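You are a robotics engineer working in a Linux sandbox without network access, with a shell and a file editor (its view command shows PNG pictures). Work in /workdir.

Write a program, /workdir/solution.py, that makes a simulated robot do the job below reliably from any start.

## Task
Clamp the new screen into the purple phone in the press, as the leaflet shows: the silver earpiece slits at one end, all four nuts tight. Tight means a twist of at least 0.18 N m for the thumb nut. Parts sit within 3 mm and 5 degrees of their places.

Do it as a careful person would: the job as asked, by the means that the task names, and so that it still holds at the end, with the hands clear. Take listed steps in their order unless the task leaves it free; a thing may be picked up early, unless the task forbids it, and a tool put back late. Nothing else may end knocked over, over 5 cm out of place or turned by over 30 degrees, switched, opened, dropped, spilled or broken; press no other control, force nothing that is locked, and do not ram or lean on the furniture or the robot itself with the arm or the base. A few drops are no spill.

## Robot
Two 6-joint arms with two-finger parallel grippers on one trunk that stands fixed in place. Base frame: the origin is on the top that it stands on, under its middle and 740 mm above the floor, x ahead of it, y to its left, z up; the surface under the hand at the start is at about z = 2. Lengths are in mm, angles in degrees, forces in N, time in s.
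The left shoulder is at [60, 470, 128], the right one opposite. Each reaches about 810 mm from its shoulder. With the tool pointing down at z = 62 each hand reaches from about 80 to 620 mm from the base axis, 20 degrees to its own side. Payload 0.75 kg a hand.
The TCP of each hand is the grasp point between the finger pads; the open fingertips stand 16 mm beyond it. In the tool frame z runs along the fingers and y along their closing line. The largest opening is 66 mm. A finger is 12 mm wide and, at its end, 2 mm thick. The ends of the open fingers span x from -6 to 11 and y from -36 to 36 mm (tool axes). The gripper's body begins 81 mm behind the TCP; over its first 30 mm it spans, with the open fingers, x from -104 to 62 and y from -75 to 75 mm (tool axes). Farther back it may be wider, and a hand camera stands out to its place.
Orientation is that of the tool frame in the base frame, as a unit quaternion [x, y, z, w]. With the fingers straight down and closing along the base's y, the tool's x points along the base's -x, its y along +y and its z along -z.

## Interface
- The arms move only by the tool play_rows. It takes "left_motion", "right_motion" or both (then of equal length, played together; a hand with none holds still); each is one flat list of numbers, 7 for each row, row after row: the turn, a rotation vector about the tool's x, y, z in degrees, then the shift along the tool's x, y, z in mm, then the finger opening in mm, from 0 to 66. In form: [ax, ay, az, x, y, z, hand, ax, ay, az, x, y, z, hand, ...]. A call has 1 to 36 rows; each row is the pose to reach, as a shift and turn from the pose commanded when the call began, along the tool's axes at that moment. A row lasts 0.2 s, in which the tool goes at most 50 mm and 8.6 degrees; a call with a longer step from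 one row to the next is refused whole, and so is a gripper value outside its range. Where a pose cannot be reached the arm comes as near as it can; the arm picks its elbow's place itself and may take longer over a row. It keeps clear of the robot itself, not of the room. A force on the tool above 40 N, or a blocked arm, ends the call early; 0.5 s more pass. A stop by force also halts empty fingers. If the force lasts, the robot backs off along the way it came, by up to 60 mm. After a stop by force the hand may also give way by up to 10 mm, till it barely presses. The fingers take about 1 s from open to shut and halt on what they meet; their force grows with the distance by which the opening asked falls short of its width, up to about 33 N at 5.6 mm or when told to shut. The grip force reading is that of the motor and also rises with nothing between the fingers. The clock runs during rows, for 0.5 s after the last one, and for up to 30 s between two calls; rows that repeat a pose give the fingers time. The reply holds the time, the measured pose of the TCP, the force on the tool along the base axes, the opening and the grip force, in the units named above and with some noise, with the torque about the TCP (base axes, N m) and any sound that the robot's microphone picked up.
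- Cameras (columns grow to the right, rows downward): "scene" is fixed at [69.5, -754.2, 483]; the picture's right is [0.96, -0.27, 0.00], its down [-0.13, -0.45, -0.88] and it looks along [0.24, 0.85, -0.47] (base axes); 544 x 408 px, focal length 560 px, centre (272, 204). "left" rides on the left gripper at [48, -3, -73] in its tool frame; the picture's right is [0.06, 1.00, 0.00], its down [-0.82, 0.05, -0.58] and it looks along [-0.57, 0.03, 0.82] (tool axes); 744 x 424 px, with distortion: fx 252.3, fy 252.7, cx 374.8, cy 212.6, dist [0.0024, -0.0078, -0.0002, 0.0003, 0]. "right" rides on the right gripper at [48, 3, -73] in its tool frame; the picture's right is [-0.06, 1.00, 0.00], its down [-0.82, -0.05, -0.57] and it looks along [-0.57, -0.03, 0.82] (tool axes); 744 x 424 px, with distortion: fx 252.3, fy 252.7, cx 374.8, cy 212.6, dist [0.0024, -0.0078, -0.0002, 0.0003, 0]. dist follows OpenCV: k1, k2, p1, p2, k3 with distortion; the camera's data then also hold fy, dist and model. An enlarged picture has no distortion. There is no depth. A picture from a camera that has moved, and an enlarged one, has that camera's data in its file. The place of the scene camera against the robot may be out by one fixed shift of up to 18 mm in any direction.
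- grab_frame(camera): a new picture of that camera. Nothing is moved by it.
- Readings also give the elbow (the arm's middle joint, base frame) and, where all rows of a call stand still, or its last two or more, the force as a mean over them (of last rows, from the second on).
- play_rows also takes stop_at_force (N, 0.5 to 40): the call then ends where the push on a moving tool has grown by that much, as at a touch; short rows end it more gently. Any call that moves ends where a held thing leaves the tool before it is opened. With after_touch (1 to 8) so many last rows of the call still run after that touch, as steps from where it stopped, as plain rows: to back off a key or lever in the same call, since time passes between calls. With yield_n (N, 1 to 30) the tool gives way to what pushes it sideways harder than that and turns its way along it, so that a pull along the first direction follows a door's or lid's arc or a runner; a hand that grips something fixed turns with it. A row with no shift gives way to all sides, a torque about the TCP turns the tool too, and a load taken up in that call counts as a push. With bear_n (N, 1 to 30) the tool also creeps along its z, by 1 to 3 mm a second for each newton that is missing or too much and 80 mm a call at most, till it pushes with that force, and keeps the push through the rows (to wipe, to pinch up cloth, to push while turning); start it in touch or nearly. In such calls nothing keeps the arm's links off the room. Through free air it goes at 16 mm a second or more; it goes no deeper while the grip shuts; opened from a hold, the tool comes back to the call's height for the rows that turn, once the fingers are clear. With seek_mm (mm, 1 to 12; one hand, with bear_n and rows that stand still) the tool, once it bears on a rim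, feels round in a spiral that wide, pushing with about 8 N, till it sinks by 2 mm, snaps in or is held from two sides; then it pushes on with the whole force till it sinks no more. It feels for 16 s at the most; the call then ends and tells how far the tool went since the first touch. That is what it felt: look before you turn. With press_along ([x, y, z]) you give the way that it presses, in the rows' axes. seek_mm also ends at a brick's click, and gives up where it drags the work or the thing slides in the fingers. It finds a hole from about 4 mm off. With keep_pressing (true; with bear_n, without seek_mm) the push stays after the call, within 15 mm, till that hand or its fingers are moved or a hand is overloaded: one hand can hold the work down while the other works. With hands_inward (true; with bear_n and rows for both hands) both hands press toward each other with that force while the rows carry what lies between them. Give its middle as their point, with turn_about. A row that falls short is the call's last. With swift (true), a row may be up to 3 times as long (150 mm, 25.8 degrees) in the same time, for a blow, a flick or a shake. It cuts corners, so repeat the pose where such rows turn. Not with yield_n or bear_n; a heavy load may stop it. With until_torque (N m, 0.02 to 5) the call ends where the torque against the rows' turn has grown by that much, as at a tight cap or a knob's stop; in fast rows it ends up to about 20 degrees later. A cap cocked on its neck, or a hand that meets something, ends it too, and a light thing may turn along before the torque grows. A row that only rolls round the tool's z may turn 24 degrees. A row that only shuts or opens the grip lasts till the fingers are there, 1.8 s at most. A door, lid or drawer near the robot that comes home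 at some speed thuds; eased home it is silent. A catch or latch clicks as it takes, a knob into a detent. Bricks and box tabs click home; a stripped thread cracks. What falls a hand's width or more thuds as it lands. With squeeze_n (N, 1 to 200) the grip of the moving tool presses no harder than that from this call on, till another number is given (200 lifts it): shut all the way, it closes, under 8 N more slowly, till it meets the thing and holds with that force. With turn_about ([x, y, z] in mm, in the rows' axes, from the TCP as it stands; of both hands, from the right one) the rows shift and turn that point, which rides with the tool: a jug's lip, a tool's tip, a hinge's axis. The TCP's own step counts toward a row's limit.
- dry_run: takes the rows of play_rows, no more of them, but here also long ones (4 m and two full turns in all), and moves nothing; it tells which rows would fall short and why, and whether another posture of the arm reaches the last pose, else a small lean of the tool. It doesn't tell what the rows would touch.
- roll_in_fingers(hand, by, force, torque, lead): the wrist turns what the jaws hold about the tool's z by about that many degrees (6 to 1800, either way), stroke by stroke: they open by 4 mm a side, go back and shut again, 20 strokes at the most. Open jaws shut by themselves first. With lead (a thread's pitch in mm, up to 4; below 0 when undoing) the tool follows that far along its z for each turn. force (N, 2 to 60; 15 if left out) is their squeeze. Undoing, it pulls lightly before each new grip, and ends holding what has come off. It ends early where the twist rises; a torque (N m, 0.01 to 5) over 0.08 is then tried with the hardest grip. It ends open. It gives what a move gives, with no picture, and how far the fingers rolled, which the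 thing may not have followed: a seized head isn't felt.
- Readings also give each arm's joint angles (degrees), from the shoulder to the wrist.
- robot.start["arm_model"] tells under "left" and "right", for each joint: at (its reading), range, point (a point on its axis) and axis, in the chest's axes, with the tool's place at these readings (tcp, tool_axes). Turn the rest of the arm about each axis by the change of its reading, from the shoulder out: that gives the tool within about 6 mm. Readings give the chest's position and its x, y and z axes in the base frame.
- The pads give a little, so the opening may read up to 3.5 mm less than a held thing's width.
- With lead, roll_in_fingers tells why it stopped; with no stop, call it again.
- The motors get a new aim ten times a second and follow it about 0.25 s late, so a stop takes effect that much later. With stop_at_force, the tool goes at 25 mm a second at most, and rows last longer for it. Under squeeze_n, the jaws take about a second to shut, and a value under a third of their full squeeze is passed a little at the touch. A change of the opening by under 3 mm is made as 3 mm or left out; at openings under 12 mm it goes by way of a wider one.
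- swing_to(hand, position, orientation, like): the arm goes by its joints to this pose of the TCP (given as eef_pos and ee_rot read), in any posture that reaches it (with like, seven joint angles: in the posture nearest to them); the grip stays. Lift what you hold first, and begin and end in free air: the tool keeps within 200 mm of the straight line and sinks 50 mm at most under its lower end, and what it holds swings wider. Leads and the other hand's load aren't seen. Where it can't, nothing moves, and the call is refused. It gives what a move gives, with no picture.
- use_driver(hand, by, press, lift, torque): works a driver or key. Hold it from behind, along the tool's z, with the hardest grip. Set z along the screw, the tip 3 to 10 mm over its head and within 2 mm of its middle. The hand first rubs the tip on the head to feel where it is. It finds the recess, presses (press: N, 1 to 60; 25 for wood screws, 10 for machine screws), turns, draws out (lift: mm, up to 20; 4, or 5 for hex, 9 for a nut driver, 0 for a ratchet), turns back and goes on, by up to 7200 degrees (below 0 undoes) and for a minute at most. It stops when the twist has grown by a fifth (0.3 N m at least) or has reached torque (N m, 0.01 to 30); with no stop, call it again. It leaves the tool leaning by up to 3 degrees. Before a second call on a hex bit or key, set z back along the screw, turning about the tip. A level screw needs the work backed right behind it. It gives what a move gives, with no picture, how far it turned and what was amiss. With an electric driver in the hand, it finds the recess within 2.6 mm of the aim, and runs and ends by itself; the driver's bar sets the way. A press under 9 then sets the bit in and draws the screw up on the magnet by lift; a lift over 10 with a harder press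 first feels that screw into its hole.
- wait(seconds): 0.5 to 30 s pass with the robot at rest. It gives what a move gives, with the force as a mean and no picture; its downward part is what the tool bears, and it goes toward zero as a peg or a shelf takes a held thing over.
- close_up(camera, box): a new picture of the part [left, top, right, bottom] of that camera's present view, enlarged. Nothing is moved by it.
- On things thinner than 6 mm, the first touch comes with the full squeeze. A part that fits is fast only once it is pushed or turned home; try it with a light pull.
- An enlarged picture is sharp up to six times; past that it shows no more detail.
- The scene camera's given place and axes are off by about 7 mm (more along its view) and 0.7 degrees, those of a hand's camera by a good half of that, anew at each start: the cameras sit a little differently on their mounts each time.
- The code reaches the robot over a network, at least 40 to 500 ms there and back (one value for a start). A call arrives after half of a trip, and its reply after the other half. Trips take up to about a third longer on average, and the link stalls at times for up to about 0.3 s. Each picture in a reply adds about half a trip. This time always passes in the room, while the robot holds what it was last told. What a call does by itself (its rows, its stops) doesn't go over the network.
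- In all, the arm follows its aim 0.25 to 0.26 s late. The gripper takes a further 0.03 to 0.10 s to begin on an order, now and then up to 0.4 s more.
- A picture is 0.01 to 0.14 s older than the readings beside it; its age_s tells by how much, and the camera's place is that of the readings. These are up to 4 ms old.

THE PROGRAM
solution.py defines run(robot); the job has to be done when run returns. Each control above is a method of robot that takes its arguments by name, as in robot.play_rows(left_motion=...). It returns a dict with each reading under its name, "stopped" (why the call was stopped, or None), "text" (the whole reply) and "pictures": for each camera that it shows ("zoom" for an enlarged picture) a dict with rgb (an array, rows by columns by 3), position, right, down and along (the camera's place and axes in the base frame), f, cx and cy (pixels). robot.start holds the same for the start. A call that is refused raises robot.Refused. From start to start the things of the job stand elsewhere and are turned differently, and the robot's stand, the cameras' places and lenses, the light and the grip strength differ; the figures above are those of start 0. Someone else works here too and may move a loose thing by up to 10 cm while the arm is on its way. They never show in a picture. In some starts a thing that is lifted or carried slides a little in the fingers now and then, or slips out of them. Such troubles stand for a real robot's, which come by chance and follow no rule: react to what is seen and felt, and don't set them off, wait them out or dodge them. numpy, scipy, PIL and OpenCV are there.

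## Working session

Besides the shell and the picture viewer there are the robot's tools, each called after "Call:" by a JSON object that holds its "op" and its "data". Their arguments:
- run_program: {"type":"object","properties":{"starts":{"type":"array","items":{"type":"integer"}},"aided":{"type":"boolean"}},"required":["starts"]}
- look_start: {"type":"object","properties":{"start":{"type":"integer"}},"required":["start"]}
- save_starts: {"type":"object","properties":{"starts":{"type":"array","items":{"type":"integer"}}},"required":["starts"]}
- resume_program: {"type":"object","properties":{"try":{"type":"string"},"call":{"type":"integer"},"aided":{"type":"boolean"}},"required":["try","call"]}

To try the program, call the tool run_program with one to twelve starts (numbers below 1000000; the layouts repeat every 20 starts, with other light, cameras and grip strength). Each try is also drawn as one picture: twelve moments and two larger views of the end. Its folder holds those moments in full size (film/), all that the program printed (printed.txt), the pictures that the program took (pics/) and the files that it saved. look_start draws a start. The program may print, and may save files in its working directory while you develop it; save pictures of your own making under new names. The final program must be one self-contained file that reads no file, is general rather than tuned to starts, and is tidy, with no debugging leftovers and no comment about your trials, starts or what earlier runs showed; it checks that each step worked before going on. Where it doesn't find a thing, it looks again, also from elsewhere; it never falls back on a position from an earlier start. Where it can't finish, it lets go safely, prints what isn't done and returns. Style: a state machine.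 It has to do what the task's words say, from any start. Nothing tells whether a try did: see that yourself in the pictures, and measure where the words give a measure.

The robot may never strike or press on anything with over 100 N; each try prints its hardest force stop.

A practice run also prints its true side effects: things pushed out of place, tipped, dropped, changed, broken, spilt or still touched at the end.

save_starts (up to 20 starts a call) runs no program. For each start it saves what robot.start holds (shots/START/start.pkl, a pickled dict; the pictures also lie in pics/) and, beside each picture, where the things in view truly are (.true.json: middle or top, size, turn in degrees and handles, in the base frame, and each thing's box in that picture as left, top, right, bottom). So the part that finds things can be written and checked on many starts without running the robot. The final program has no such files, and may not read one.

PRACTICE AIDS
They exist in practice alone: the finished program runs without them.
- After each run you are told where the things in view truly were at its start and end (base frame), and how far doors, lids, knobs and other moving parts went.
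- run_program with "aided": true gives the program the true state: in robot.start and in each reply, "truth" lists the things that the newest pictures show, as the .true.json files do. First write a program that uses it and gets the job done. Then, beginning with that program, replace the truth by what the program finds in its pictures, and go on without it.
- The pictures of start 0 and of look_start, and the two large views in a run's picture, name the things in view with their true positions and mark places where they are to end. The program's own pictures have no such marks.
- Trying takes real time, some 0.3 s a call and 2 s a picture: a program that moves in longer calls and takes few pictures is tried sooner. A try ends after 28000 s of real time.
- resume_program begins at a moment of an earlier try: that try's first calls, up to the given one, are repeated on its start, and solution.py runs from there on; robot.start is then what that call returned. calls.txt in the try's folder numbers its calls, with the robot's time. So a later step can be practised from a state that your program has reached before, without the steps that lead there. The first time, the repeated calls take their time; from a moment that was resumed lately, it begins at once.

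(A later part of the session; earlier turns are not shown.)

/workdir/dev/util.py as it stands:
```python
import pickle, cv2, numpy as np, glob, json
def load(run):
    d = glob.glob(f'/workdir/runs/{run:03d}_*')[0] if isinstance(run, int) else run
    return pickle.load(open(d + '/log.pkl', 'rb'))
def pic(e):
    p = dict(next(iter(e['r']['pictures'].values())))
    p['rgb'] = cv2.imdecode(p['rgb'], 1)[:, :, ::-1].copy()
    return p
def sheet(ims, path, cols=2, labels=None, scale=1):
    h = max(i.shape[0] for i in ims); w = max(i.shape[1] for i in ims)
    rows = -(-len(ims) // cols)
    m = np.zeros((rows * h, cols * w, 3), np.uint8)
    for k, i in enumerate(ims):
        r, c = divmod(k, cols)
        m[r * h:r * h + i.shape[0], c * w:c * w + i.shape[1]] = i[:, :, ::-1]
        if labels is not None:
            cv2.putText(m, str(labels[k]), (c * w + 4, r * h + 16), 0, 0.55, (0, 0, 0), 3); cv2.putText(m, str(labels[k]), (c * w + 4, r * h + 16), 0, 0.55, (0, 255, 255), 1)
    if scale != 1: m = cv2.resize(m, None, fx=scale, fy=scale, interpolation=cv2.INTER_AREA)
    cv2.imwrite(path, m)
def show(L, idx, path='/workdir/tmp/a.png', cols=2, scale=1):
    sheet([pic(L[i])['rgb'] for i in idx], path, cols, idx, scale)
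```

View /workdir/tmp/a.png

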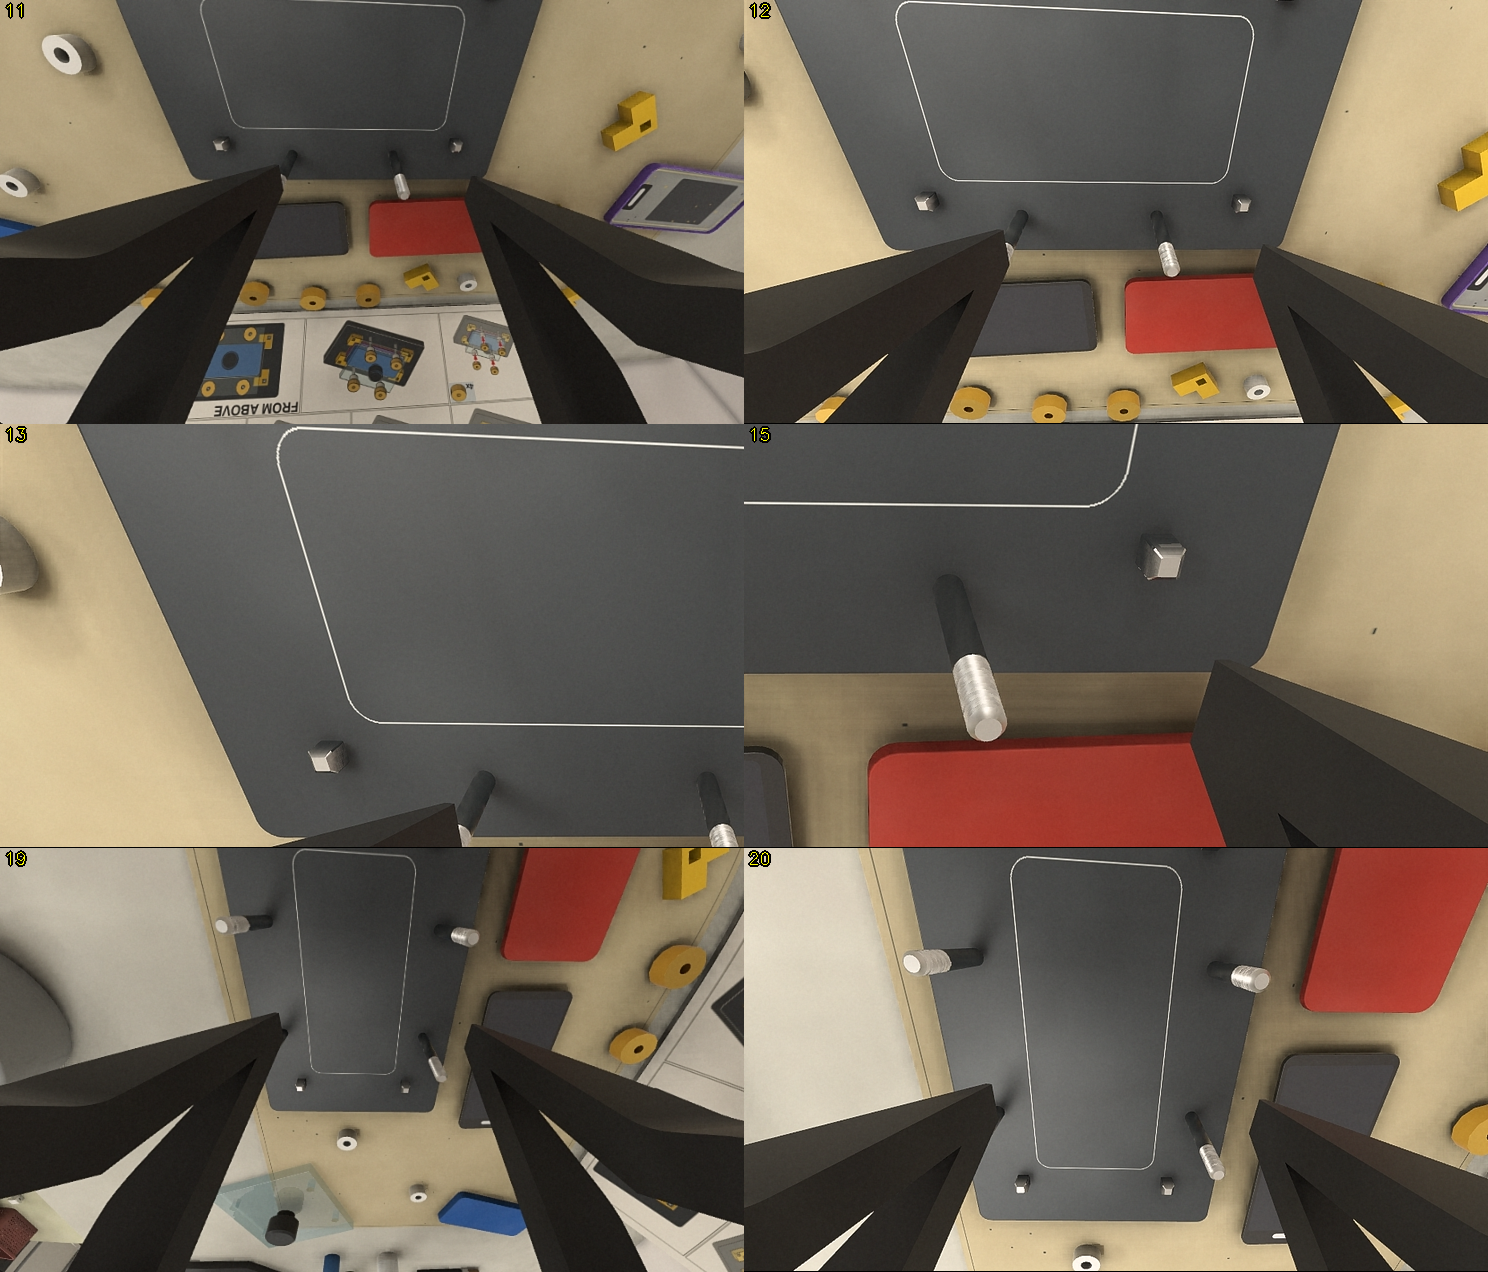

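View /workdir/tmp/b.png

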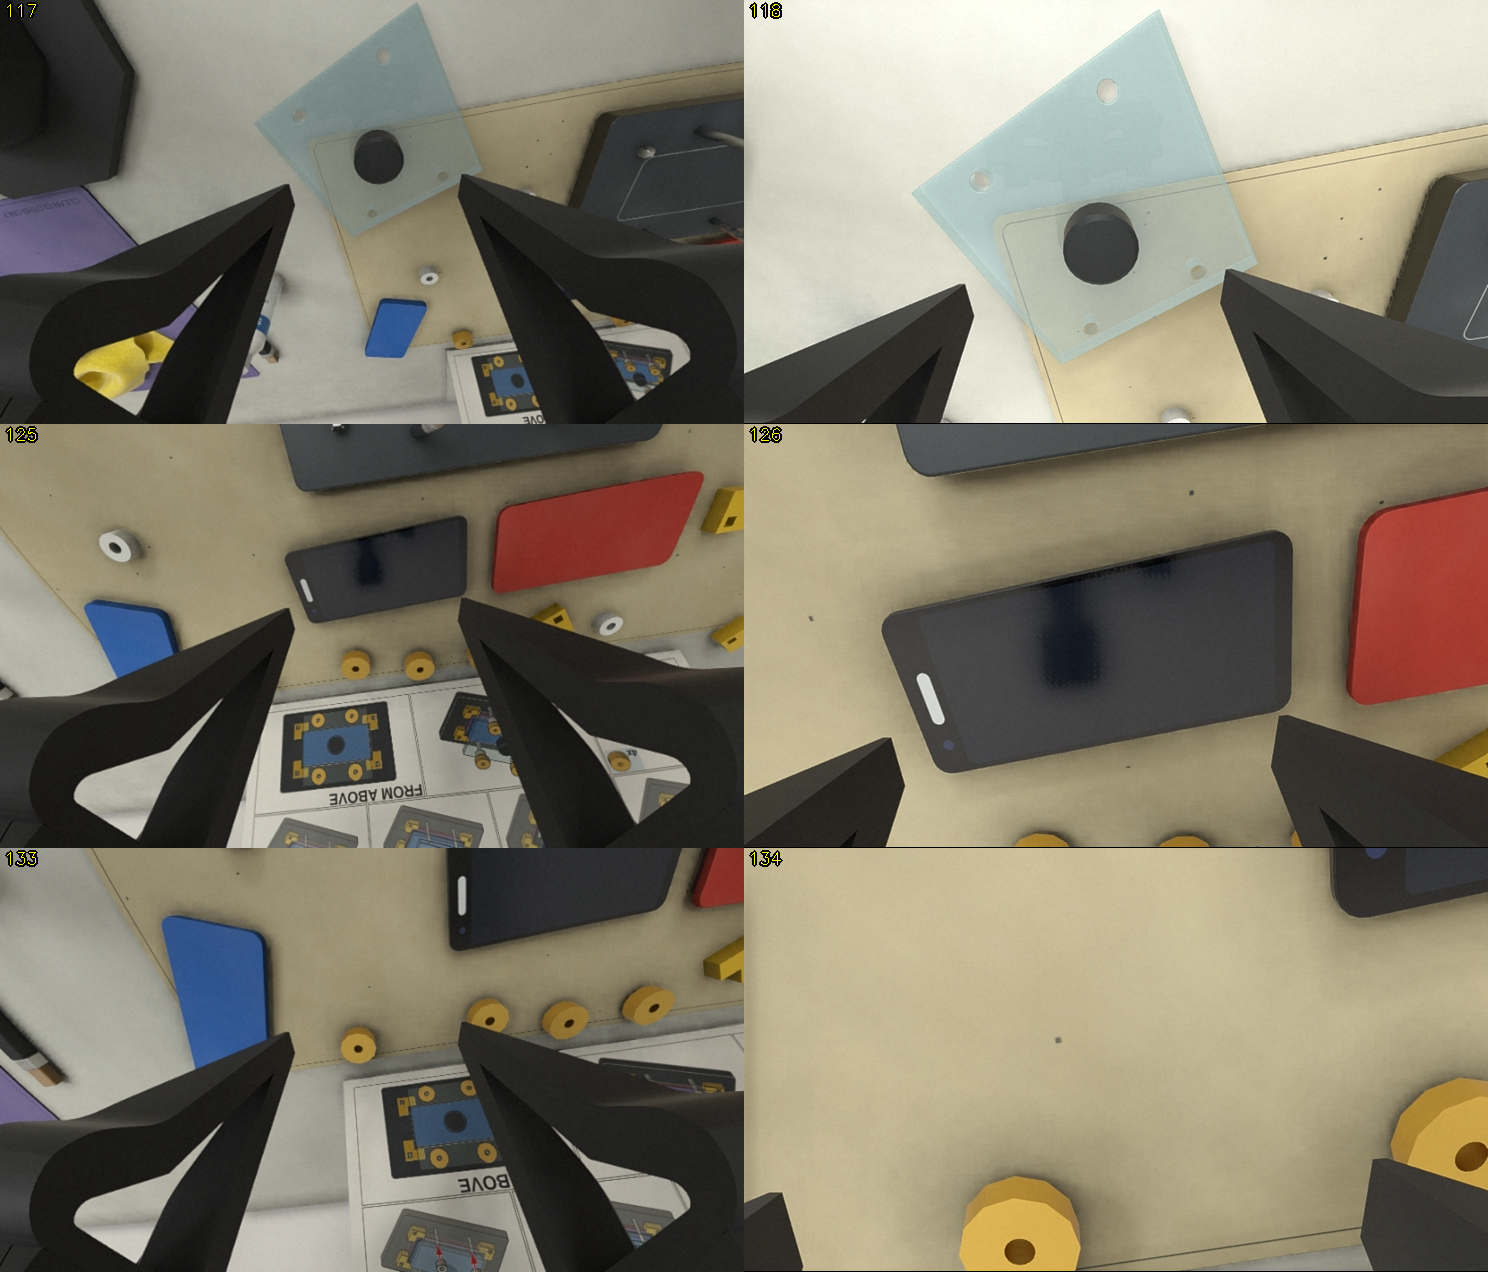

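```bash
cd /workdir/dev; cat > t_fk.py <<'EOF'
from util import *
from scipy.spatial.transform import Rotation as Rot
np.set_printoptions(precision=2,suppress=True,linewidth=200)
st=pickle.load(open('../shots/0/start.pkl','rb'))
def fk(m,q):
    T=np.eye(4)
    for j in range(7):
        a=np.array(m['axis'][j]); 
        if not a.any(): continue
        R=Rot.from_rotvec(a/np.linalg.norm(a)*np.radians(q[j]-m['at'][j])).as_matrix(); p=np.array(m['point'][j])
        A=np.eye(4);A[:3,:3]=R;A[:3,3]=p-R@p;T=T@A
    B=np.eye(4);B[:3,:3]=np.array(m['tool_axes']).T;B[:3,3]=m['tcp']
    return T@B
for s in range(0,20,4):
  st2=pickle.load(open(f'../shots/{s}/start.pkl','rb'))
  for h in ('left','right'):
    m=st2['arm_model'][h]
    T=fk(m,[0]*7); P=np.array(m['point'])
    print(h,T[:3,3],T[:3,:3].round(3).tolist(), np.linalg.norm(P[3]-P[1]),np.linalg.norm(P[5]-P[3]),np.linalg.norm(P[5]-m['tcp']))
L=load(5)
for e in L:
    if e['name']=='play_rows':
        h=e['tag']['h']; r=e['r']
        T=fk(st['arm_model'][h],r[h+'_joint angles'])
        print(h,np.array(r[h+'_joint angles']),T[:3,3]+[0,0,128]-r[h+'_eef_pos'],(Rot.from_matrix(T[:3,:3])*Rot.from_quat(r[h+'_ee_rot']).inv()).as_rotvec(degrees=True))
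for i,e in enumerate(L):
    if e['name']=='grab_frame':
        h=e['kw']['camera']; r=L[i-1]['r']; p=e['r']['pictures'][h]
        R=Rot.from_quat(r[h+'_ee_rot']); 
        print(h,R.inv().apply(p['position']-r[h+'_eef_pos']),R.inv().apply(p['right']).round(4).tolist(),R.inv().apply(p['along']).round(4).tolist(), list(e['r'])[:5])
EOF
python3 t_fk.py; python3 -c "
import pickle
for s in range(20):
    st=pickle.load(open(f'../shots/{s}/start.pkl','rb'))
    p=st['pictures']; print(s,[(c,p[c]['f'],p[c].get('fy'),p[c]['cx'],p[c]['cy'],p[c].get('dist'),p[c].get('model'),p[c]['rgb'].shape) for c in ('left','scene')])
"
```

```text
left [119.43 469.95 799.77] [[1.0, 0.001, -0.001], [-0.001, 1.0, 0.0], [0.001, 0.0, 1.0]] 305.8619623294142 300.0158995786723 199.74230898835629
right [ 119.5  -470.08  799.83] [[1.0, -0.001, -0.001], [0.001, 1.0, -0.0], [0.001, 0.0, 1.0]] 305.8788322195571 300.0500458256922 199.74939299031672
left [119.42 469.94 799.78] [[1.0, 0.001, -0.001], [-0.001, 1.0, -0.0], [0.001, 0.0, 1.0]] 305.84039955506205 300.0536785310255 199.7358755957477
right [ 119.49 -470.01  799.8 ] [[1.0, -0.001, -0.001], [0.001, 1.0, 0.0], [0.001, -0.0, 1.0]] 305.7960921921665 300.1029490025048 199.74936795895
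left [119.54 469.99 799.75] [[1.0, 0.001, -0.001], [-0.001, 1.0, 0.0], [0.001, -0.0, 1.0]] 305.899378881357 299.97021518810834 199.7377530663645
right [ 119.43 -470.    799.75] [[1.0, -0.001, -0.001], [0.001, 1.0, 0.0], [0.001, -0.0, 1.0]] 305.8870870108772 299.95391312666686 199.75520018262355
left [119.6  470.01 799.79] [[1.0, 0.001, -0.001], [-0.001, 1.0, 0.0], [0.001, -0.0, 1.0]] 305.9336365946053 299.975565671606 199.74538793173673
right [ 119.5  -470.    799.83] [[1.0, -0.001, -0.001], [0.001, 1.0, -0.0], [0.001, 0.0, 1.0]] 305.88288608550823 300.0353979116464 199.74245918181742
left [119.53 469.96 799.76] [[1.0, 0.001, -0.001], [-0.001, 1.0, -0.0], [0.001, 0.0, 1.0]] 305.92369963767106 299.9572469536284 199.74068188528847
right [ 119.44 -470.02  799.82] [[1.0, -0.001, -0.001], [0.001, 1.0, -0.0], [0.001, 0.0, 1.0]] 305.8049868788931 300.09886704217996 199.75720262358502
right [ 35.3 -12.1   0.  105.2   0.5  87.2  35.1] [-0.45  0.1  -0.1 ] [0.01 0.14 0.12]
left [64.  24.7  0.  60.8 -0.2 94.8 63.9] [ 0.56 -0.07 -0.2 ] [ 0.02 -0.09  0.08]
left [64.2 25.9  0.  75.  -0.2 78.7 63.9] [-0.2  -0.21  0.52] [-0.04 -0.05 -0.06]
left [ 67.   28.    0.   72.6  -0.6  79.6 -22.1] [-0.19 -0.37  0.13] [-0.03  0.1  -0.13]
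left [66.6 28.7  0.  71.5 -0.8 80.  20.8] [ 0.04 -0.1   0.02] [-0.03 -0.09  0.01]
left [ 68.3  23.5   0.   79.4  -0.7  78.1 -81.1] [0.27 0.07 0.02] [0.02 0.06 0.12]
left [  66.7   22.5    0.    80.8   -1.    77.3 -174.7] [-0.3   0.04  0.28] [-0.1   0.01  0.02]
left [  67.    22.7    0.    79.3   -1.2   77.8 -129.8] [ 0.18  0.23 -0.37] [-0.01 -0.03  0.02]
left [  65.5   20.9    0.    83.     5.1   73.6 -174.8] [-0.35  0.04  0.15] [-0.01  0.07 -0.04]
left [  71.7   63.4    0.    18.6    6.6  108.7 -144.5] [0.15 0.37 0.26] [-0.02 -0.02 -0.01]
left [ 71.8  64.2   0.   18.7   7.1 108.3 -54.7] [-0.08  0.11 -0.03] [-0.01  0.08 -0.06]
left [ 71.8  64.4   0.   16.4   7.  109.9 -54.5] [-0.04 -0.18 -0.27] [0.11 0.01 0.08]
left [ 71.9  64.4   0.   16.7   7.1 109.8  35.3] [-0.37 -0.12 -0.48] [-0.03  0.04 -0.02]
left [ 74.   28.4   0.   83.9   6.4  77.5 -50.6] [-0.24 -0.29  0.16] [ 0.02  0.03 -0.03]
left [78.3 28.3  0.  84.4  7.7 77.6 37.7] [ 0.38  0.29 -0.16] [0.13 0.   0.06]
left [ 86.9  64.4   0.   14.6   9.3 109.9  -5. ] [-0.47  0.37 -0.13] [ 0.06 -0.   -0.1 ]
left [ 86.9  64.7   0.   13.7   9.5 110.   84.5] [ 0.22 -0.12 -0.28] [-0.01 -0.06  0.12]
left [78.4 15.3  0.  99.1  7.8 75.9 41. ] [0.3  0.05 0.13] [-0.04 -0.08  0.02]
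left [78.4 15.3  0.  99.1  7.8 75.9 40.9] [ 0.2  -0.15  0.13] [-0.05 -0.07 -0.08]
left [78.3 15.2  0.  99.2  7.9 76.  40.8] [-0.05  0.05 -0.02] [-0.01 -0.05  0.06]
left [78.3 15.2  0.  99.2  7.9 76.  40.7] [-0.15 -0.05 -0.32] [-0.03 -0.04 -0.04]
left [78.2 15.1  0.  99.2  7.8 75.9 40.7] [ 0.32 -0.18  0.32] [-0.03  0.01  0.03]
left [76.5 13.7  0.  82.7  7.3 94.7 40.7] [-0.06 -0.21 -0.07] [ 0.03  0.03 -0.01]
right [ 64.8 -15.7   0.  129.2   0.3  65.5  64.7] [ 0.25  0.1  -0.19] [-0.12  0.01 -0.07]
right [ 65.4 -15.5   0.  129.5   0.1  65.5  -4.7] [-0.21 -0.02  0.27] [-0.01  0.04 -0.04]
right [55.2 35.5  0.  59.4  0.2 85.1 54.6] [ 0.06 -0.19  0.05] [-0.11  0.   -0.04]
right [ 55.2  35.8   0.   59.2   0.2  85.4 -14.8] [-0.13 -0.26 -0.54] [-0.07  0.03  0.04]
right [42.3 27.   0.  75.6  0.5 78.3 41.6] [-0.39 -0.04  0.26] [-0.01 -0.08 -0.03]
right [ 42.1  26.8   0.   75.9   0.5  78.2 -28.1] [ 0.33 -0.31 -0.29] [-0.05 -0.03 -0.01]
right [31.3 13.6  0.  96.   0.8 70.8 30.3] [ 0.01 -0.15 -0.33] [-0.01 -0.   -0.  ]
right [ 31.3  13.4   0.   96.2   0.8  70.9 -39.1] [-0.32  0.07  0.22] [ 0.04 -0.03  0.03]
left [ 48.59  -2.96 -72.62] [0.0591, 0.9982, -0.0009] [-0.5731, 0.0346, 0.8186] ['stopped', 'text', 'taken', 'pictures']
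left [ 48.65  -2.69 -72.98] [0.0595, 0.9982, -0.0014] [-0.5719, 0.0353, 0.8196] ['stopped', 'text', 'taken', 'pictures']
left [ 47.68  -3.7  -73.21] [0.0597, 0.9982, 0.0032] [-0.5737, 0.0316, 0.8184] ['stopped', 'text', 'taken', 'pictures']
left [ 48.45  -3.68 -72.8 ] [0.0599, 0.9982, 0.0008] [-0.5739, 0.0337, 0.8182] ['stopped', 'text', 'taken', 'pictures']
left [ 47.05  -3.22 -73.09] [0.06, 0.9982, 0.0014] [-0.5759, 0.0334, 0.8168] ['stopped', 'text', 'taken', 'pictures']
left [ 47.17  -2.03 -73.11] [0.0587, 0.9983, -0.0016] [-0.5741, 0.035, 0.818] ['stopped', 'text', 'taken', 'pictures']
left [ 47.2   -2.62 -73.  ] [0.0589, 0.9983, -0.0008] [-0.5746, 0.0346, 0.8177] ['stopped', 'text', 'taken', 'pictures']
left [ 47.31  -2.28 -73.02] [0.0601, 0.9982, -0.0021] [-0.5749, 0.0363, 0.8174] ['stopped', 'text', 'taken', 'pictures']
left [ 46.98  -2.37 -73.01] [0.0589, 0.9982, -0.0018] [-0.5743, 0.0354, 0.8179] ['stopped', 'text', 'taken', 'pictures']
left [ 47.68  -3.24 -72.83] [0.0593, 0.9982, 0.0016] [-0.5749, 0.0329, 0.8175] ['stopped', 'text', 'taken', 'pictures']
left [ 47.13  -3.23 -73.02] [0.0595, 0.9982, 0.0019] [-0.574, 0.0327, 0.8182] ['stopped', 'text', 'taken', 'pictures']
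left [ 48.25  -3.33 -72.54] [0.0597, 0.9982, 0.0019] [-0.5729, 0.0326, 0.8189] ['stopped', 'text', 'taken', 'pictures']
left [ 47.21  -3.31 -72.96] [0.058, 0.9983, 0.0016] [-0.574, 0.032, 0.8182] ['stopped', 'text', 'taken', 'pictures']
left [ 48.05  -3.23 -72.97] [0.0588, 0.9983, -0.0] [-0.572, 0.0336, 0.8195] ['stopped', 'text', 'taken', 'pictures']
left [ 47.71  -3.66 -72.86] [0.0588, 0.9983, 0.0022] [-0.5742, 0.0321, 0.8182] ['stopped', 'text', 'taken', 'pictures']
left [ 48.37  -2.88 -72.82] [0.0604, 0.9982, -0.0002] [-0.5731, 0.0348, 0.8187] ['stopped', 'text', 'taken', 'pictures']
left [ 48.01  -3.08 -72.88] [0.0594, 0.9983, 0.0009] [-0.5735, 0.0333, 0.8186] ['stopped', 'text', 'taken', 'pictures']
left [ 48.37  -3.23 -72.84] [0.0599, 0.9983, 0.0005] [-0.5735, 0.0341, 0.8185] ['stopped', 'text', 'taken', 'pictures']
left [ 48.41  -3.01 -72.82] [0.0587, 0.9983, 0.0017] [-0.5731, 0.0324, 0.8188] ['stopped', 'text', 'taken', 'pictures']
left [ 48.15  -3.27 -72.82] [0.0585, 0.9982, 0.0013] [-0.572, 0.0323, 0.8195] ['stopped', 'text', 'taken', 'pictures']
right [ 47.61   2.31 -72.86] [-0.0597, 0.9983, -0.0004] [-0.5723, -0.0339, 0.8194] ['stopped', 'text', 'taken', 'pictures']
right [ 48.06   2.85 -73.48] [-0.0612, 0.9982, -0.0025] [-0.5734, -0.0331, 0.8186] ['stopped', 'text', 'taken', 'pictures']
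right [ 47.53   2.47 -73.  ] [-0.0604, 0.9982, 0.0007] [-0.5723, -0.0352, 0.8192] ['stopped', 'text', 'taken', 'pictures']
right [ 48.24   2.51 -73.01] [-0.0599, 0.9982, -0.0022] [-0.5743, -0.0327, 0.818] ['stopped', 'text', 'taken', 'pictures']
right [ 47.9    2.38 -73.06] [-0.0608, 0.9981, -0.0012] [-0.5733, -0.034, 0.8186] ['stopped', 'text', 'taken', 'pictures']
right [ 48.12   2.75 -73.16] [-0.0591, 0.9983, -0.0013] [-0.5737, -0.0328, 0.8184] ['stopped', 'text', 'taken', 'pictures']
right [ 47.86   2.45 -72.92] [-0.0609, 0.9982, -0.0003] [-0.5726, -0.0347, 0.8192] ['stopped', 'text', 'taken', 'pictures']
right [ 47.98   2.65 -73.04] [-0.059, 0.9982, -0.0014] [-0.5743, -0.0328, 0.8178] ['stopped', 'text', 'taken', 'pictures']
0 [('left', 252.3, 252.7, 374.8, 212.6, array([ 0.0024, -0.0078, -0.0002,  0.0003,  0.    ]), 'radial', (424, 744, 3)), ('scene', 560.5, None, 272.0, 204.0, None, None, (408, 544, 3))]
1 [('left', 252.3, 252.7, 374.8, 212.6, array([ 0.0024, -0.0078, -0.0002,  0.0003,  0.    ]), 'radial', (424, 744, 3)), ('scene', 549.5, None, 272.0, 204.0, None, None, (408, 544, 3))]
2 [('left', 252.3, 252.7, 374.8, 212.6, array([ 0.0024, -0.0078, -0.0002,  0.0003,  0.    ]), 'radial', (424, 744, 3)), ('scene', 560.5, None, 272.0, 204.0, None, None, (408, 544, 3))]
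3 [('left', 252.3, 252.7, 374.8, 212.6, array([ 0.0024, -0.0078, -0.0002,  0.0003,  0.    ]), 'radial', (424, 744, 3)), ('scene', 497.1, None, 272.0, 204.0, None, None, (408, 544, 3))]
4 [('left', 252.3, 252.7, 374.8, 212.6, array([ 0.0024, -0.0078, -0.0002,  0.0003,  0.    ]), 'radial', (424, 744, 3)), ('scene', 487.2, None, 272.0, 204.0, None, None, (408, 544, 3))]
5 [('left', 252.3, 252.7, 374.8, 212.6, array([ 0.0024, -0.0078, -0.0002,  0.0003,  0.    ]), 'radial', (424, 744, 3)), ('scene', 496.6, None, 272.0, 204.0, None, None, (408, 544, 3))]
6 [('left', 252.3, 252.7, 374.8, 212.6, array([ 0.0024, -0.0078, -0.0002,  0.0003,  0.    ]), 'radial', (424, 744, 3)), ('scene', 479.3, None, 272.0, 204.0, None, None, (408, 544, 3))]
7 [('left', 252.3, 252.7, 374.8, 212.6, array([ 0.0024, -0.0078, -0.0002,  0.0003,  0.    ]), 'radial', (424, 744, 3)), ('scene', 434.7, None, 272.0, 204.0, None, None, (408, 544, 3))]
8 [('left', 252.3, 252.7, 374.8, 212.6, array([ 0.0024, -0.0078, -0.0002,  0.0003,  0.    ]), 'radial', (424, 744, 3)), ('scene', 450.0, None, 272.0, 204.0, None, None, (408, 544, 3))]
9 [('left', 252.3, 252.7, 374.8, 212.6, array([ 0.0024, -0.0078, -0.0002,  0.0003,  0.    ]), 'radial', (424, 744, 3)), ('scene', 483.3, None, 272.0, 204.0, None, None, (408, 544, 3))]
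10 [('left', 252.3, 252.7, 374.8, 212.6, array([ 0.0024, -0.0078, -0.0002,  0.0003,  0.    ]), 'radial', (424, 744, 3)), ('scene', 517.6, None, 272.0, 204.0, None, None, (408, 544, 3))]
11 [('left', 252.3, 252.7, 374.8, 212.6, array([ 0.0024, -0.0078, -0.0002,  0.0003,  0.    ]), 'radial', (424, 744, 3)), ('scene', 560.5, None, 272.0, 204.0, None, None, (408, 544, 3))]
12 [('left', 252.3, 252.7, 374.8, 212.6, array([ 0.0024, -0.0078, -0.0002,  0.0003,  0.    ]), 'radial', (424, 744, 3)), ('scene', 475.8, None, 272.0, 204.0, None, None, (408, 544, 3))]
13 [('left', 252.3, 252.7, 374.8, 212.6, array([ 0.0024, -0.0078, -0.0002,  0.0003,  0.    ]), 'radial', (424, 744, 3)), ('scene', 560.5, None, 272.0, 204.0, None, None, (408, 544, 3))]
14 [('left', 252.3, 252.7, 374.8, 212.6, array([ 0.0024, -0.0078, -0.0002,  0.0003,  0.    ]), 'radial', (424, 744, 3)), ('scene', 474.1, None, 272.0, 204.0, None, None, (408, 544, 3))]
15 [('left', 252.3, 252.7, 374.8, 212.6, array([ 0.0024, -0.0078, -0.0002,  0.0003,  0.    ]), 'radial', (424, 744, 3)), ('scene', 551.3, None, 272.0, 204.0, None, None, (408, 544, 3))]
16 [('left', 252.3, 252.7, 374.8, 212.6, array([ 0.0024, -0.0078, -0.0002,  0.0003,  0.    ]), 'radial', (424, 744, 3)), ('scene', 455.7, None, 272.0, 204.0, None, None, (408, 544, 3))]
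17 [('left', 252.3, 252.7, 374.8, 212.6, array([ 0.0024, -0.0078, -0.0002,  0.0003,  0.    ]), 'radial', (424, 744, 3)), ('scene', 560.5, None, 272.0, 204.0, None, None, (408, 544, 3))]
18 [('left', 252.3, 252.7, 374.8, 212.6, array([ 0.0024, -0.0078, -0.0002,  0.0003,  0.    ]), 'radial', (424, 744, 3)), ('scene', 461.5, None, 272.0, 204.0, None, None, (408, 544, 3))]
19 [('left', 252.3, 252.7, 374.8, 212.6, array([ 0.0024, -0.0078, -0.0002,  0.0003,  0.    ]), 'radial', (424, 744, 3)), ('scene', 560.5, None, 272.0, 204.0, None, None, (408, 544, 3))]
```

```bash
cd /workdir; cat > dev/base1.py <<'EOF'
import numpy as np, cv2, pickle, time
from scipy.spatial.transform import Rotation as Rot
np.set_printoptions(precision=2, suppress=True, linewidth=200)
LOG = []
def call(robot, name, tag=None, **kw):
    t0 = time.time()
    r = getattr(robot, name)(**kw)
    e = {k: v for k, v in r.items() if k != 'pictures'}
    e['pictures'] = {c: dict(p) for c, p in r.get('pictures', {}).items()}
    for c, p in e['pictures'].items():
        p['rgb'] = cv2.imencode('.png', p['rgb'][:, :, ::-1])[1]
    LOG.append(dict(name=name, kw=kw, tag=tag, r=e, dt=time.time() - t0))
    return r
def dump():
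    pickle.dump(LOG, open('log.pkl', 'wb'))
def rz(a):
    c, s = np.cos(np.radians(a)), np.sin(np.radians(a)); return np.array([[c, -s, 0], [s, c, 0], [0, 0, 1.]])
def ry(a):
    c, s = np.cos(np.radians(a)), np.sin(np.radians(a)); return np.array([[c, 0, s], [0, 1., 0], [-s, 0, c]])
def rx(a):
    c, s = np.cos(np.radians(a)), np.sin(np.radians(a)); return np.array([[1., 0, 0], [0, c, -s], [0, s, c]])
def pose(R, p):
    T = np.eye(4); T[:3, :3] = R; T[:3, 3] = p; return T
def inv(T):
    return pose(T[:3, :3].T, -T[:3, :3].T @ T[:3, 3])
def down(p, yaw=0, pitch=0, roll=0):
    return pose(rz(yaw) @ ry(180 + pitch) @ rx(roll), p)
UP, FORE, HAND = np.array([59.5, 0, 300.]), 300., 199.75
def fk(sh, q):
    A = rz(q[0]) @ ry(q[1]); B = A @ ry(q[2]); R = B @ rz(q[3]) @ ry(q[4]) @ rz(q[5])
    return pose(R, sh + A @ UP + FORE * B[:, 2] + HAND * R[:, 2])
def ik(sh, T):
    w = T[:3, 3] - HAND * T[:3, 2] - sh
    a, d = np.linalg.norm(UP), np.linalg.norm(w)
    c = (d * d - a * a - FORE ** 2) / (2 * a * FORE)
    if abs(c) > 1: return None
    bend = np.arccos(c); off = np.arctan2(UP[0], UP[2])
    q0 = np.arctan2(w[1], w[0])
    q1 = np.arctan2(np.hypot(w[0], w[1]), w[2]) - np.arctan2(FORE * np.sin(bend), a + FORE * c) - off
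    q = np.degrees([q0, q1, bend + off])
    M = (rz(q[0]) @ ry(q[1] + q[2])).T @ T[:3, :3]
    return np.r_[q, np.degrees([np.arctan2(M[1, 2], M[0, 2]), np.arccos(M[2, 2]), np.arctan2(M[2, 1], -M[2, 0])])]
class Arm:
    def __init__(s, robot, h):
        s.robot, s.h = robot, h
        s.sh = np.array([60, 470 if h == 'left' else -470, 128.])
        s.read(robot.start); s.qc = s.q.copy(); s.g = 66
    def read(s, r):
        s.T = pose(Rot.from_quat(r[s.h + '_ee_rot']).as_matrix(), r[s.h + '_eef_pos']); s.q = ik(s.sh, s.T); s.r = r
    def play(s, qs, tag=None, gs=None, **kw):
        for k in range(0, len(qs), 36):
            part = qs[k:k + 36]
            B = inv(fk(s.sh, s.qc)); rows = []
            for i, q in enumerate(part):
                D = B @ fk(s.sh, q)
                rows += list(Rot.from_matrix(D[:3, :3]).as_rotvec(degrees=True)) + list(D[:3, 3]) + [s.g if gs is None else gs[k + i]]
            r = call(s.robot, 'play_rows', tag=dict(h=s.h, qs=np.array(part), q0=s.qc, tag=tag), **{s.h + '_motion': [float(v) for v in rows]}, **kw)
            s.qc = np.array(part[-1]); s.read(r)
            odd = [(k, v) for k, v in r.items() if not k.startswith(('left_', 'right_', 'chest', 'text', 'pictures', 'truth')) and 'joints allow' not in k and v is not None]
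            print(s.h, tag, 'q', s.q, 'cmd-read', s.qc - s.q, 'F', r[s.h + '_force'], odd, round(LOG[-1]['dt'], 1))
        return r
    def swing(s, T):
        r = call(s.robot, 'swing_to', tag=dict(h=s.h, T=T), hand=s.h, position=[float(v) for v in T[:3, 3]], orientation=[float(v) for v in Rot.from_matrix(T[:3, :3]).as_quat()])
        s.qc = ik(s.sh, T); s.read(r)
        print('swing', s.qc - s.q, r['t'], LOG[-1]['dt'], r['text'][-300:])
    def go(s, T, hold=1, tag=None, g=None):
        if g is not None: s.g = g
        q = ik(s.sh, T); A = fk(s.sh, s.qc)
        n = int(max(1, np.ceil(np.linalg.norm(T[:3, 3] - A[:3, 3]) / 40), np.ceil(np.abs(Rot.from_matrix(A[:3, :3].T @ T[:3, :3]).magnitude()) * 57.3 / 7), np.ceil(abs((q[5] - q[0]) - (s.qc[5] - s.qc[0])) / 7)))
        qs = [s.qc + (q - s.qc) * i / n for i in range(1, n + 1)]
        qs = qs + [q] * hold
        for k in range(0, len(qs), 20):
            r = s.play(qs[k:k + 20], tag)
        return r
def zoom_at(robot, h, pic, P, size_mm, tag=None, dp=(0, 0)):
    d = np.array(P, float) - pic['position']
    z = d @ pic['along']
    u = pic['cx'] + pic['f'] * (d @ pic['right']) / z + dp[0]; v = pic['cy'] + pic['f'] * (d @ pic['down']) / z + dp[1]
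    hh = max(424 / 12, pic['f'] * size_mm / z / 2); hw = hh * 744 / 424
    hw = min(hw, 372); hh = min(hh, 212)
    u = np.clip(u, hw, 744 - hw); v = np.clip(v, hh, 424 - hh)
    return call(robot, 'close_up', tag=tag, camera=h, box=[float(u - hw), float(v - hh), float(u + hw), float(v + hh)])
EOF
cat dev/base1.py > solution.py; cat >> solution.py <<'EOF'
def run(robot):
    L, R = Arm(robot, 'left'), Arm(robot, 'right')
    def frame(h, tag=None):
        return call(robot, 'grab_frame', tag=tag, camera=h)['pictures'][h]
    try:
        R.swing(down([300, -300, 220]))
        L.swing(down([255, 70, 130], -75))
        L.swing(down([255, 70, 130], -75))
        q0 = L.qc.copy()
        frame('left', 'db')
        for amp in (2, -2, 2, 1.5, 1, 0.5, 0, -0.5, -1, -1.5, -2, -1.5, -1, -0.5, 0, 0.5, 1, 1.5, 2):
            L.play([q0 + amp * np.array([1, 1, -1.5, 1, 1, 1])] * 2, 'db')
            frame('left', 'db')
        for i in range(3):
            call(robot, 'wait', seconds=2); frame('left', 'db')
        for name, P, s, yaws in [('stop', [361, 214, 8], 50, (-90, -10, 60)), ('stop', [276, 224, 8], 50, (-60,)), ('phone', [344, 328, 6], 110, (-96, 0, 84)), ('spacer', [221, 287, 7], 40, (-50, 0)), ('red', [365, 111, 12], 110, (0, -88)), ('nut', [457, 49, 9], 50, (-45,))]:
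            for yaw in yaws:
                L.go(down([P[0] - (10 if name == 'nut' else 0), P[1], 70 if s < 100 else 100], yaw), hold=2)
                L.play([L.q])
                pic = frame('left', name)
                zoom_at(robot, 'left', pic, P, s * 1.2, name)
        L.go(down([300, 300, 100], -40))
        for g in (66, 40, 20, 0):
            L.g = g; L.play([L.qc] * 2)
            pic = frame('left', 'fingers')
            call(robot, 'close_up', tag='fingers', camera='left', box=[250, 130, 500, 272])
    finally:
        dump()
EOF
```

```text
(no output)
```

Call:
{"op": "run_program", "data": {"starts": [0]}}

```text
start 0: the program ran to its end; ended at 96 s after 110 calls; force stops 0; side effects: none; picture: runs/006_start0/film.png
truly, at the start (base frame, mm): corner stop middle [361.0, 214.0, 8.0], turned -88.0 degrees; corner stop middle [437.0, 104.0, 8.0], turned 122.0 degrees; corner stop middle [480.0, 288.0, 7.0], turned -128.0 degrees; corner stop middle [276.0, 224.0, 8.0], turned 40.0 degrees; base pad middle [365.0, 111.0, 12.0], turned -88.0 degrees; glued phone body middle [344.0, 328.0, 6.0], turned -96.0 degrees; new screen middle [369.0, -32.0, 10.0], turned -88.0 degrees; top pad middle [419.0, -248.0, 6.0], turned 160.0 degrees; pressure plate middle [175.0, -229.0, 20.0], turned -68.0 degrees; nylon spacer middle [444.0, 154.0, 7.0], turned 106.0 degrees; nylon spacer middle [221.0, 287.0, 7.0], turned -163.0 degrees; nylon spacer middle [244.0, -113.0, 7.0], turned -107.0 degrees; nylon spacer middle [321.0, -198.0, 7.0], turned -167.0 degrees; thumb nut middle [457.0, 49.0, 9.0], turned -97.0 degrees; thumb nut middle [460.0, -8.0, 9.0], turned -85.0 degrees; thumb nut middle [448.0, -65.0, 9.0], turned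 -121.0 degrees
truly, at the end (base frame, mm): corner stop middle [361.0, 214.0, 8.0], turned -88.0 degrees; corner stop middle [437.0, 104.0, 8.0], turned 122.0 degrees; corner stop middle [480.0, 288.0, 7.0], turned -128.0 degrees; corner stop middle [276.0, 224.0, 8.0], turned 40.0 degrees; base pad middle [365.0, 111.0, 12.0], turned -88.0 degrees; glued phone body middle [344.0, 328.0, 6.0], turned -96.0 degrees; new screen middle [369.0, -32.0, 10.0], turned -88.0 degrees; top pad middle [419.0, -248.0, 6.0], turned 160.0 degrees; pressure plate middle [175.0, -229.0, 20.0], turned -68.0 degrees; nylon spacer middle [444.0, 154.0, 7.0], turned 106.0 degrees; nylon spacer middle [221.0, 287.0, 7.0], turned -163.0 degrees; nylon spacer middle [244.0, -113.0, 7.0], turned -107.0 degrees; nylon spacer middle [321.0, -198.0, 7.0], turned -167.0 degrees; thumb nut middle [457.0, 49.0, 9.0], turned -97.0 degrees; thumb nut middle [460.0, -8.0, 9.0], turned -85.0 degrees; thumb nut middle [448.0, -65.0, 9.0], turned -121.0 degrees
19   64.2  -109.98] cmd-read [-0.09 -1.26 -0.82  0.19  0.04 -0.58] F [1.3, 0.5, -4.1] [('t', 64.0)] 5.3
left None q [ -26.49   -0.8   118.94   -0.22   64.15 -110.07] cmd-read [ 0.01 -0.26 -0.04  0.03  0.05  0.08] F [-0.4, 0.1, 1.4] [('t', 64.8)] 1.0
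left None q [-48.5  -11.65 135.67   0.12  57.16   0.46] cmd-read [-0.16 -0.97  0.09 -0.12 -0.3   0.88] F [3.8, -4.1, -0.9] [('t', 69.8)] 6.6
left None q [-48.5  -11.69 135.73   0.12  57.14   0.46] cmd-read [-0.16 -0.93  0.03 -0.12 -0.28  0.88] F [4.1, -3.8, 0.1] [('t', 70.8)] 1.7
left None q [-48.52 -11.82 135.98   0.07  57.13   0.62] cmd-read [ 0.02  0.13 -0.25  0.05  0.01 -0.16] F [0.8, 0.4, 1.0] [('t', 71.6)] 1.4
left None q [-48.57 -11.78 135.98   0.03  56.7  -48.36] cmd-read [-0.09 -0.83 -0.22 -0.03  0.16 -0.3 ] F [3.4, -2.3, -0.3] [('t', 74.5)] 4.3
left None q [-48.52 -11.65 136.01   0.02  56.7  -48.3 ] cmd-read [-0.05 -0.13 -0.04  0.01  0.   -0.06] F [0.3, -0.8, 3.5] [('t', 75.3)] 1.4
left None q [-49.37  25.18  80.91  -0.1   75.2  -49.34] cmd-read [-0.28 -0.21 -1.4   0.1   0.31 -0.31] F [-5.3, 7.5, -0.9] [('t', 77.8)] 3.9
left None q [-49.37  25.64  81.15  -0.15  75.15 -49.33] cmd-read [ 0.   -0.46 -0.24  0.05  0.05 -0.01] F [0.6, -0.8, 3.2] [('t', 78.6)] 1.7
left None q [-49.35  25.74  80.42  -0.05  75.44  37.9 ] cmd-read [-0.3  -0.76 -0.91  0.05  0.07  0.45] F [-3.8, 5.6, -1.4] [('t', 82.5)] 5.8
left None q [-49.41  26.25  80.42   0.13  75.53  37.88] cmd-read [ 0.05 -0.51  0.01 -0.18 -0.09  0.02] F [0.3, 0.0, 2.8] [('t', 83.3)] 1.4
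left None q [-47.78  51.68  39.94  -0.07  89.61  -1.99] cmd-read [ 0.37 -0.17 -1.77  0.07  0.7  -0.42] F [-10.9, 11.2, -1.6] [('t', 86.0)] 3.7
left None q [-47.75  52.77  39.52  -0.14  89.91  -1.96] cmd-read [-0.03 -1.09  0.42  0.07 -0.31 -0.03] F [1.9, -1.9, 2.4] [('t', 86.8)] 1.4
left None q [-35.53  -5.18 122.75  -0.01  63.74   4.61] cmd-read [ 0.22 -1.31  0.07  0.01 -0.06  0.08] F [4.7, -4.1, -0.8] [('t', 89.5)] 3.6
left None q [-35.52  -5.19 122.79  -0.01  63.71   4.61] cmd-read [ 0.21 -1.29  0.03  0.01 -0.04  0.08] F [4.7, -4.6, -0.3] [('t', 90.5)] 1.5
left None q [-35.52  -5.23 122.85  -0.    63.69   4.73] cmd-read [ 0.2  -1.25 -0.04  0.   -0.01 -0.04] F [2.8, -4.7, -0.1] [('t', 92.2)] 1.7
left None q [-35.51  -5.26 122.88  -0.    63.68   4.73] cmd-read [ 0.2  -1.23 -0.07  0.   -0.01 -0.04] F [3.7, -4.0, -0.2] [('t', 93.8)] 1.8
left None q [-35.48  -5.39 123.07  -0.02  63.27   4.77] cmd-read [ 0.17 -1.1  -0.25  0.02  0.4  -0.08] F [5.2, -3.2, -0.8] [('t', 95.3)] 1.8
```

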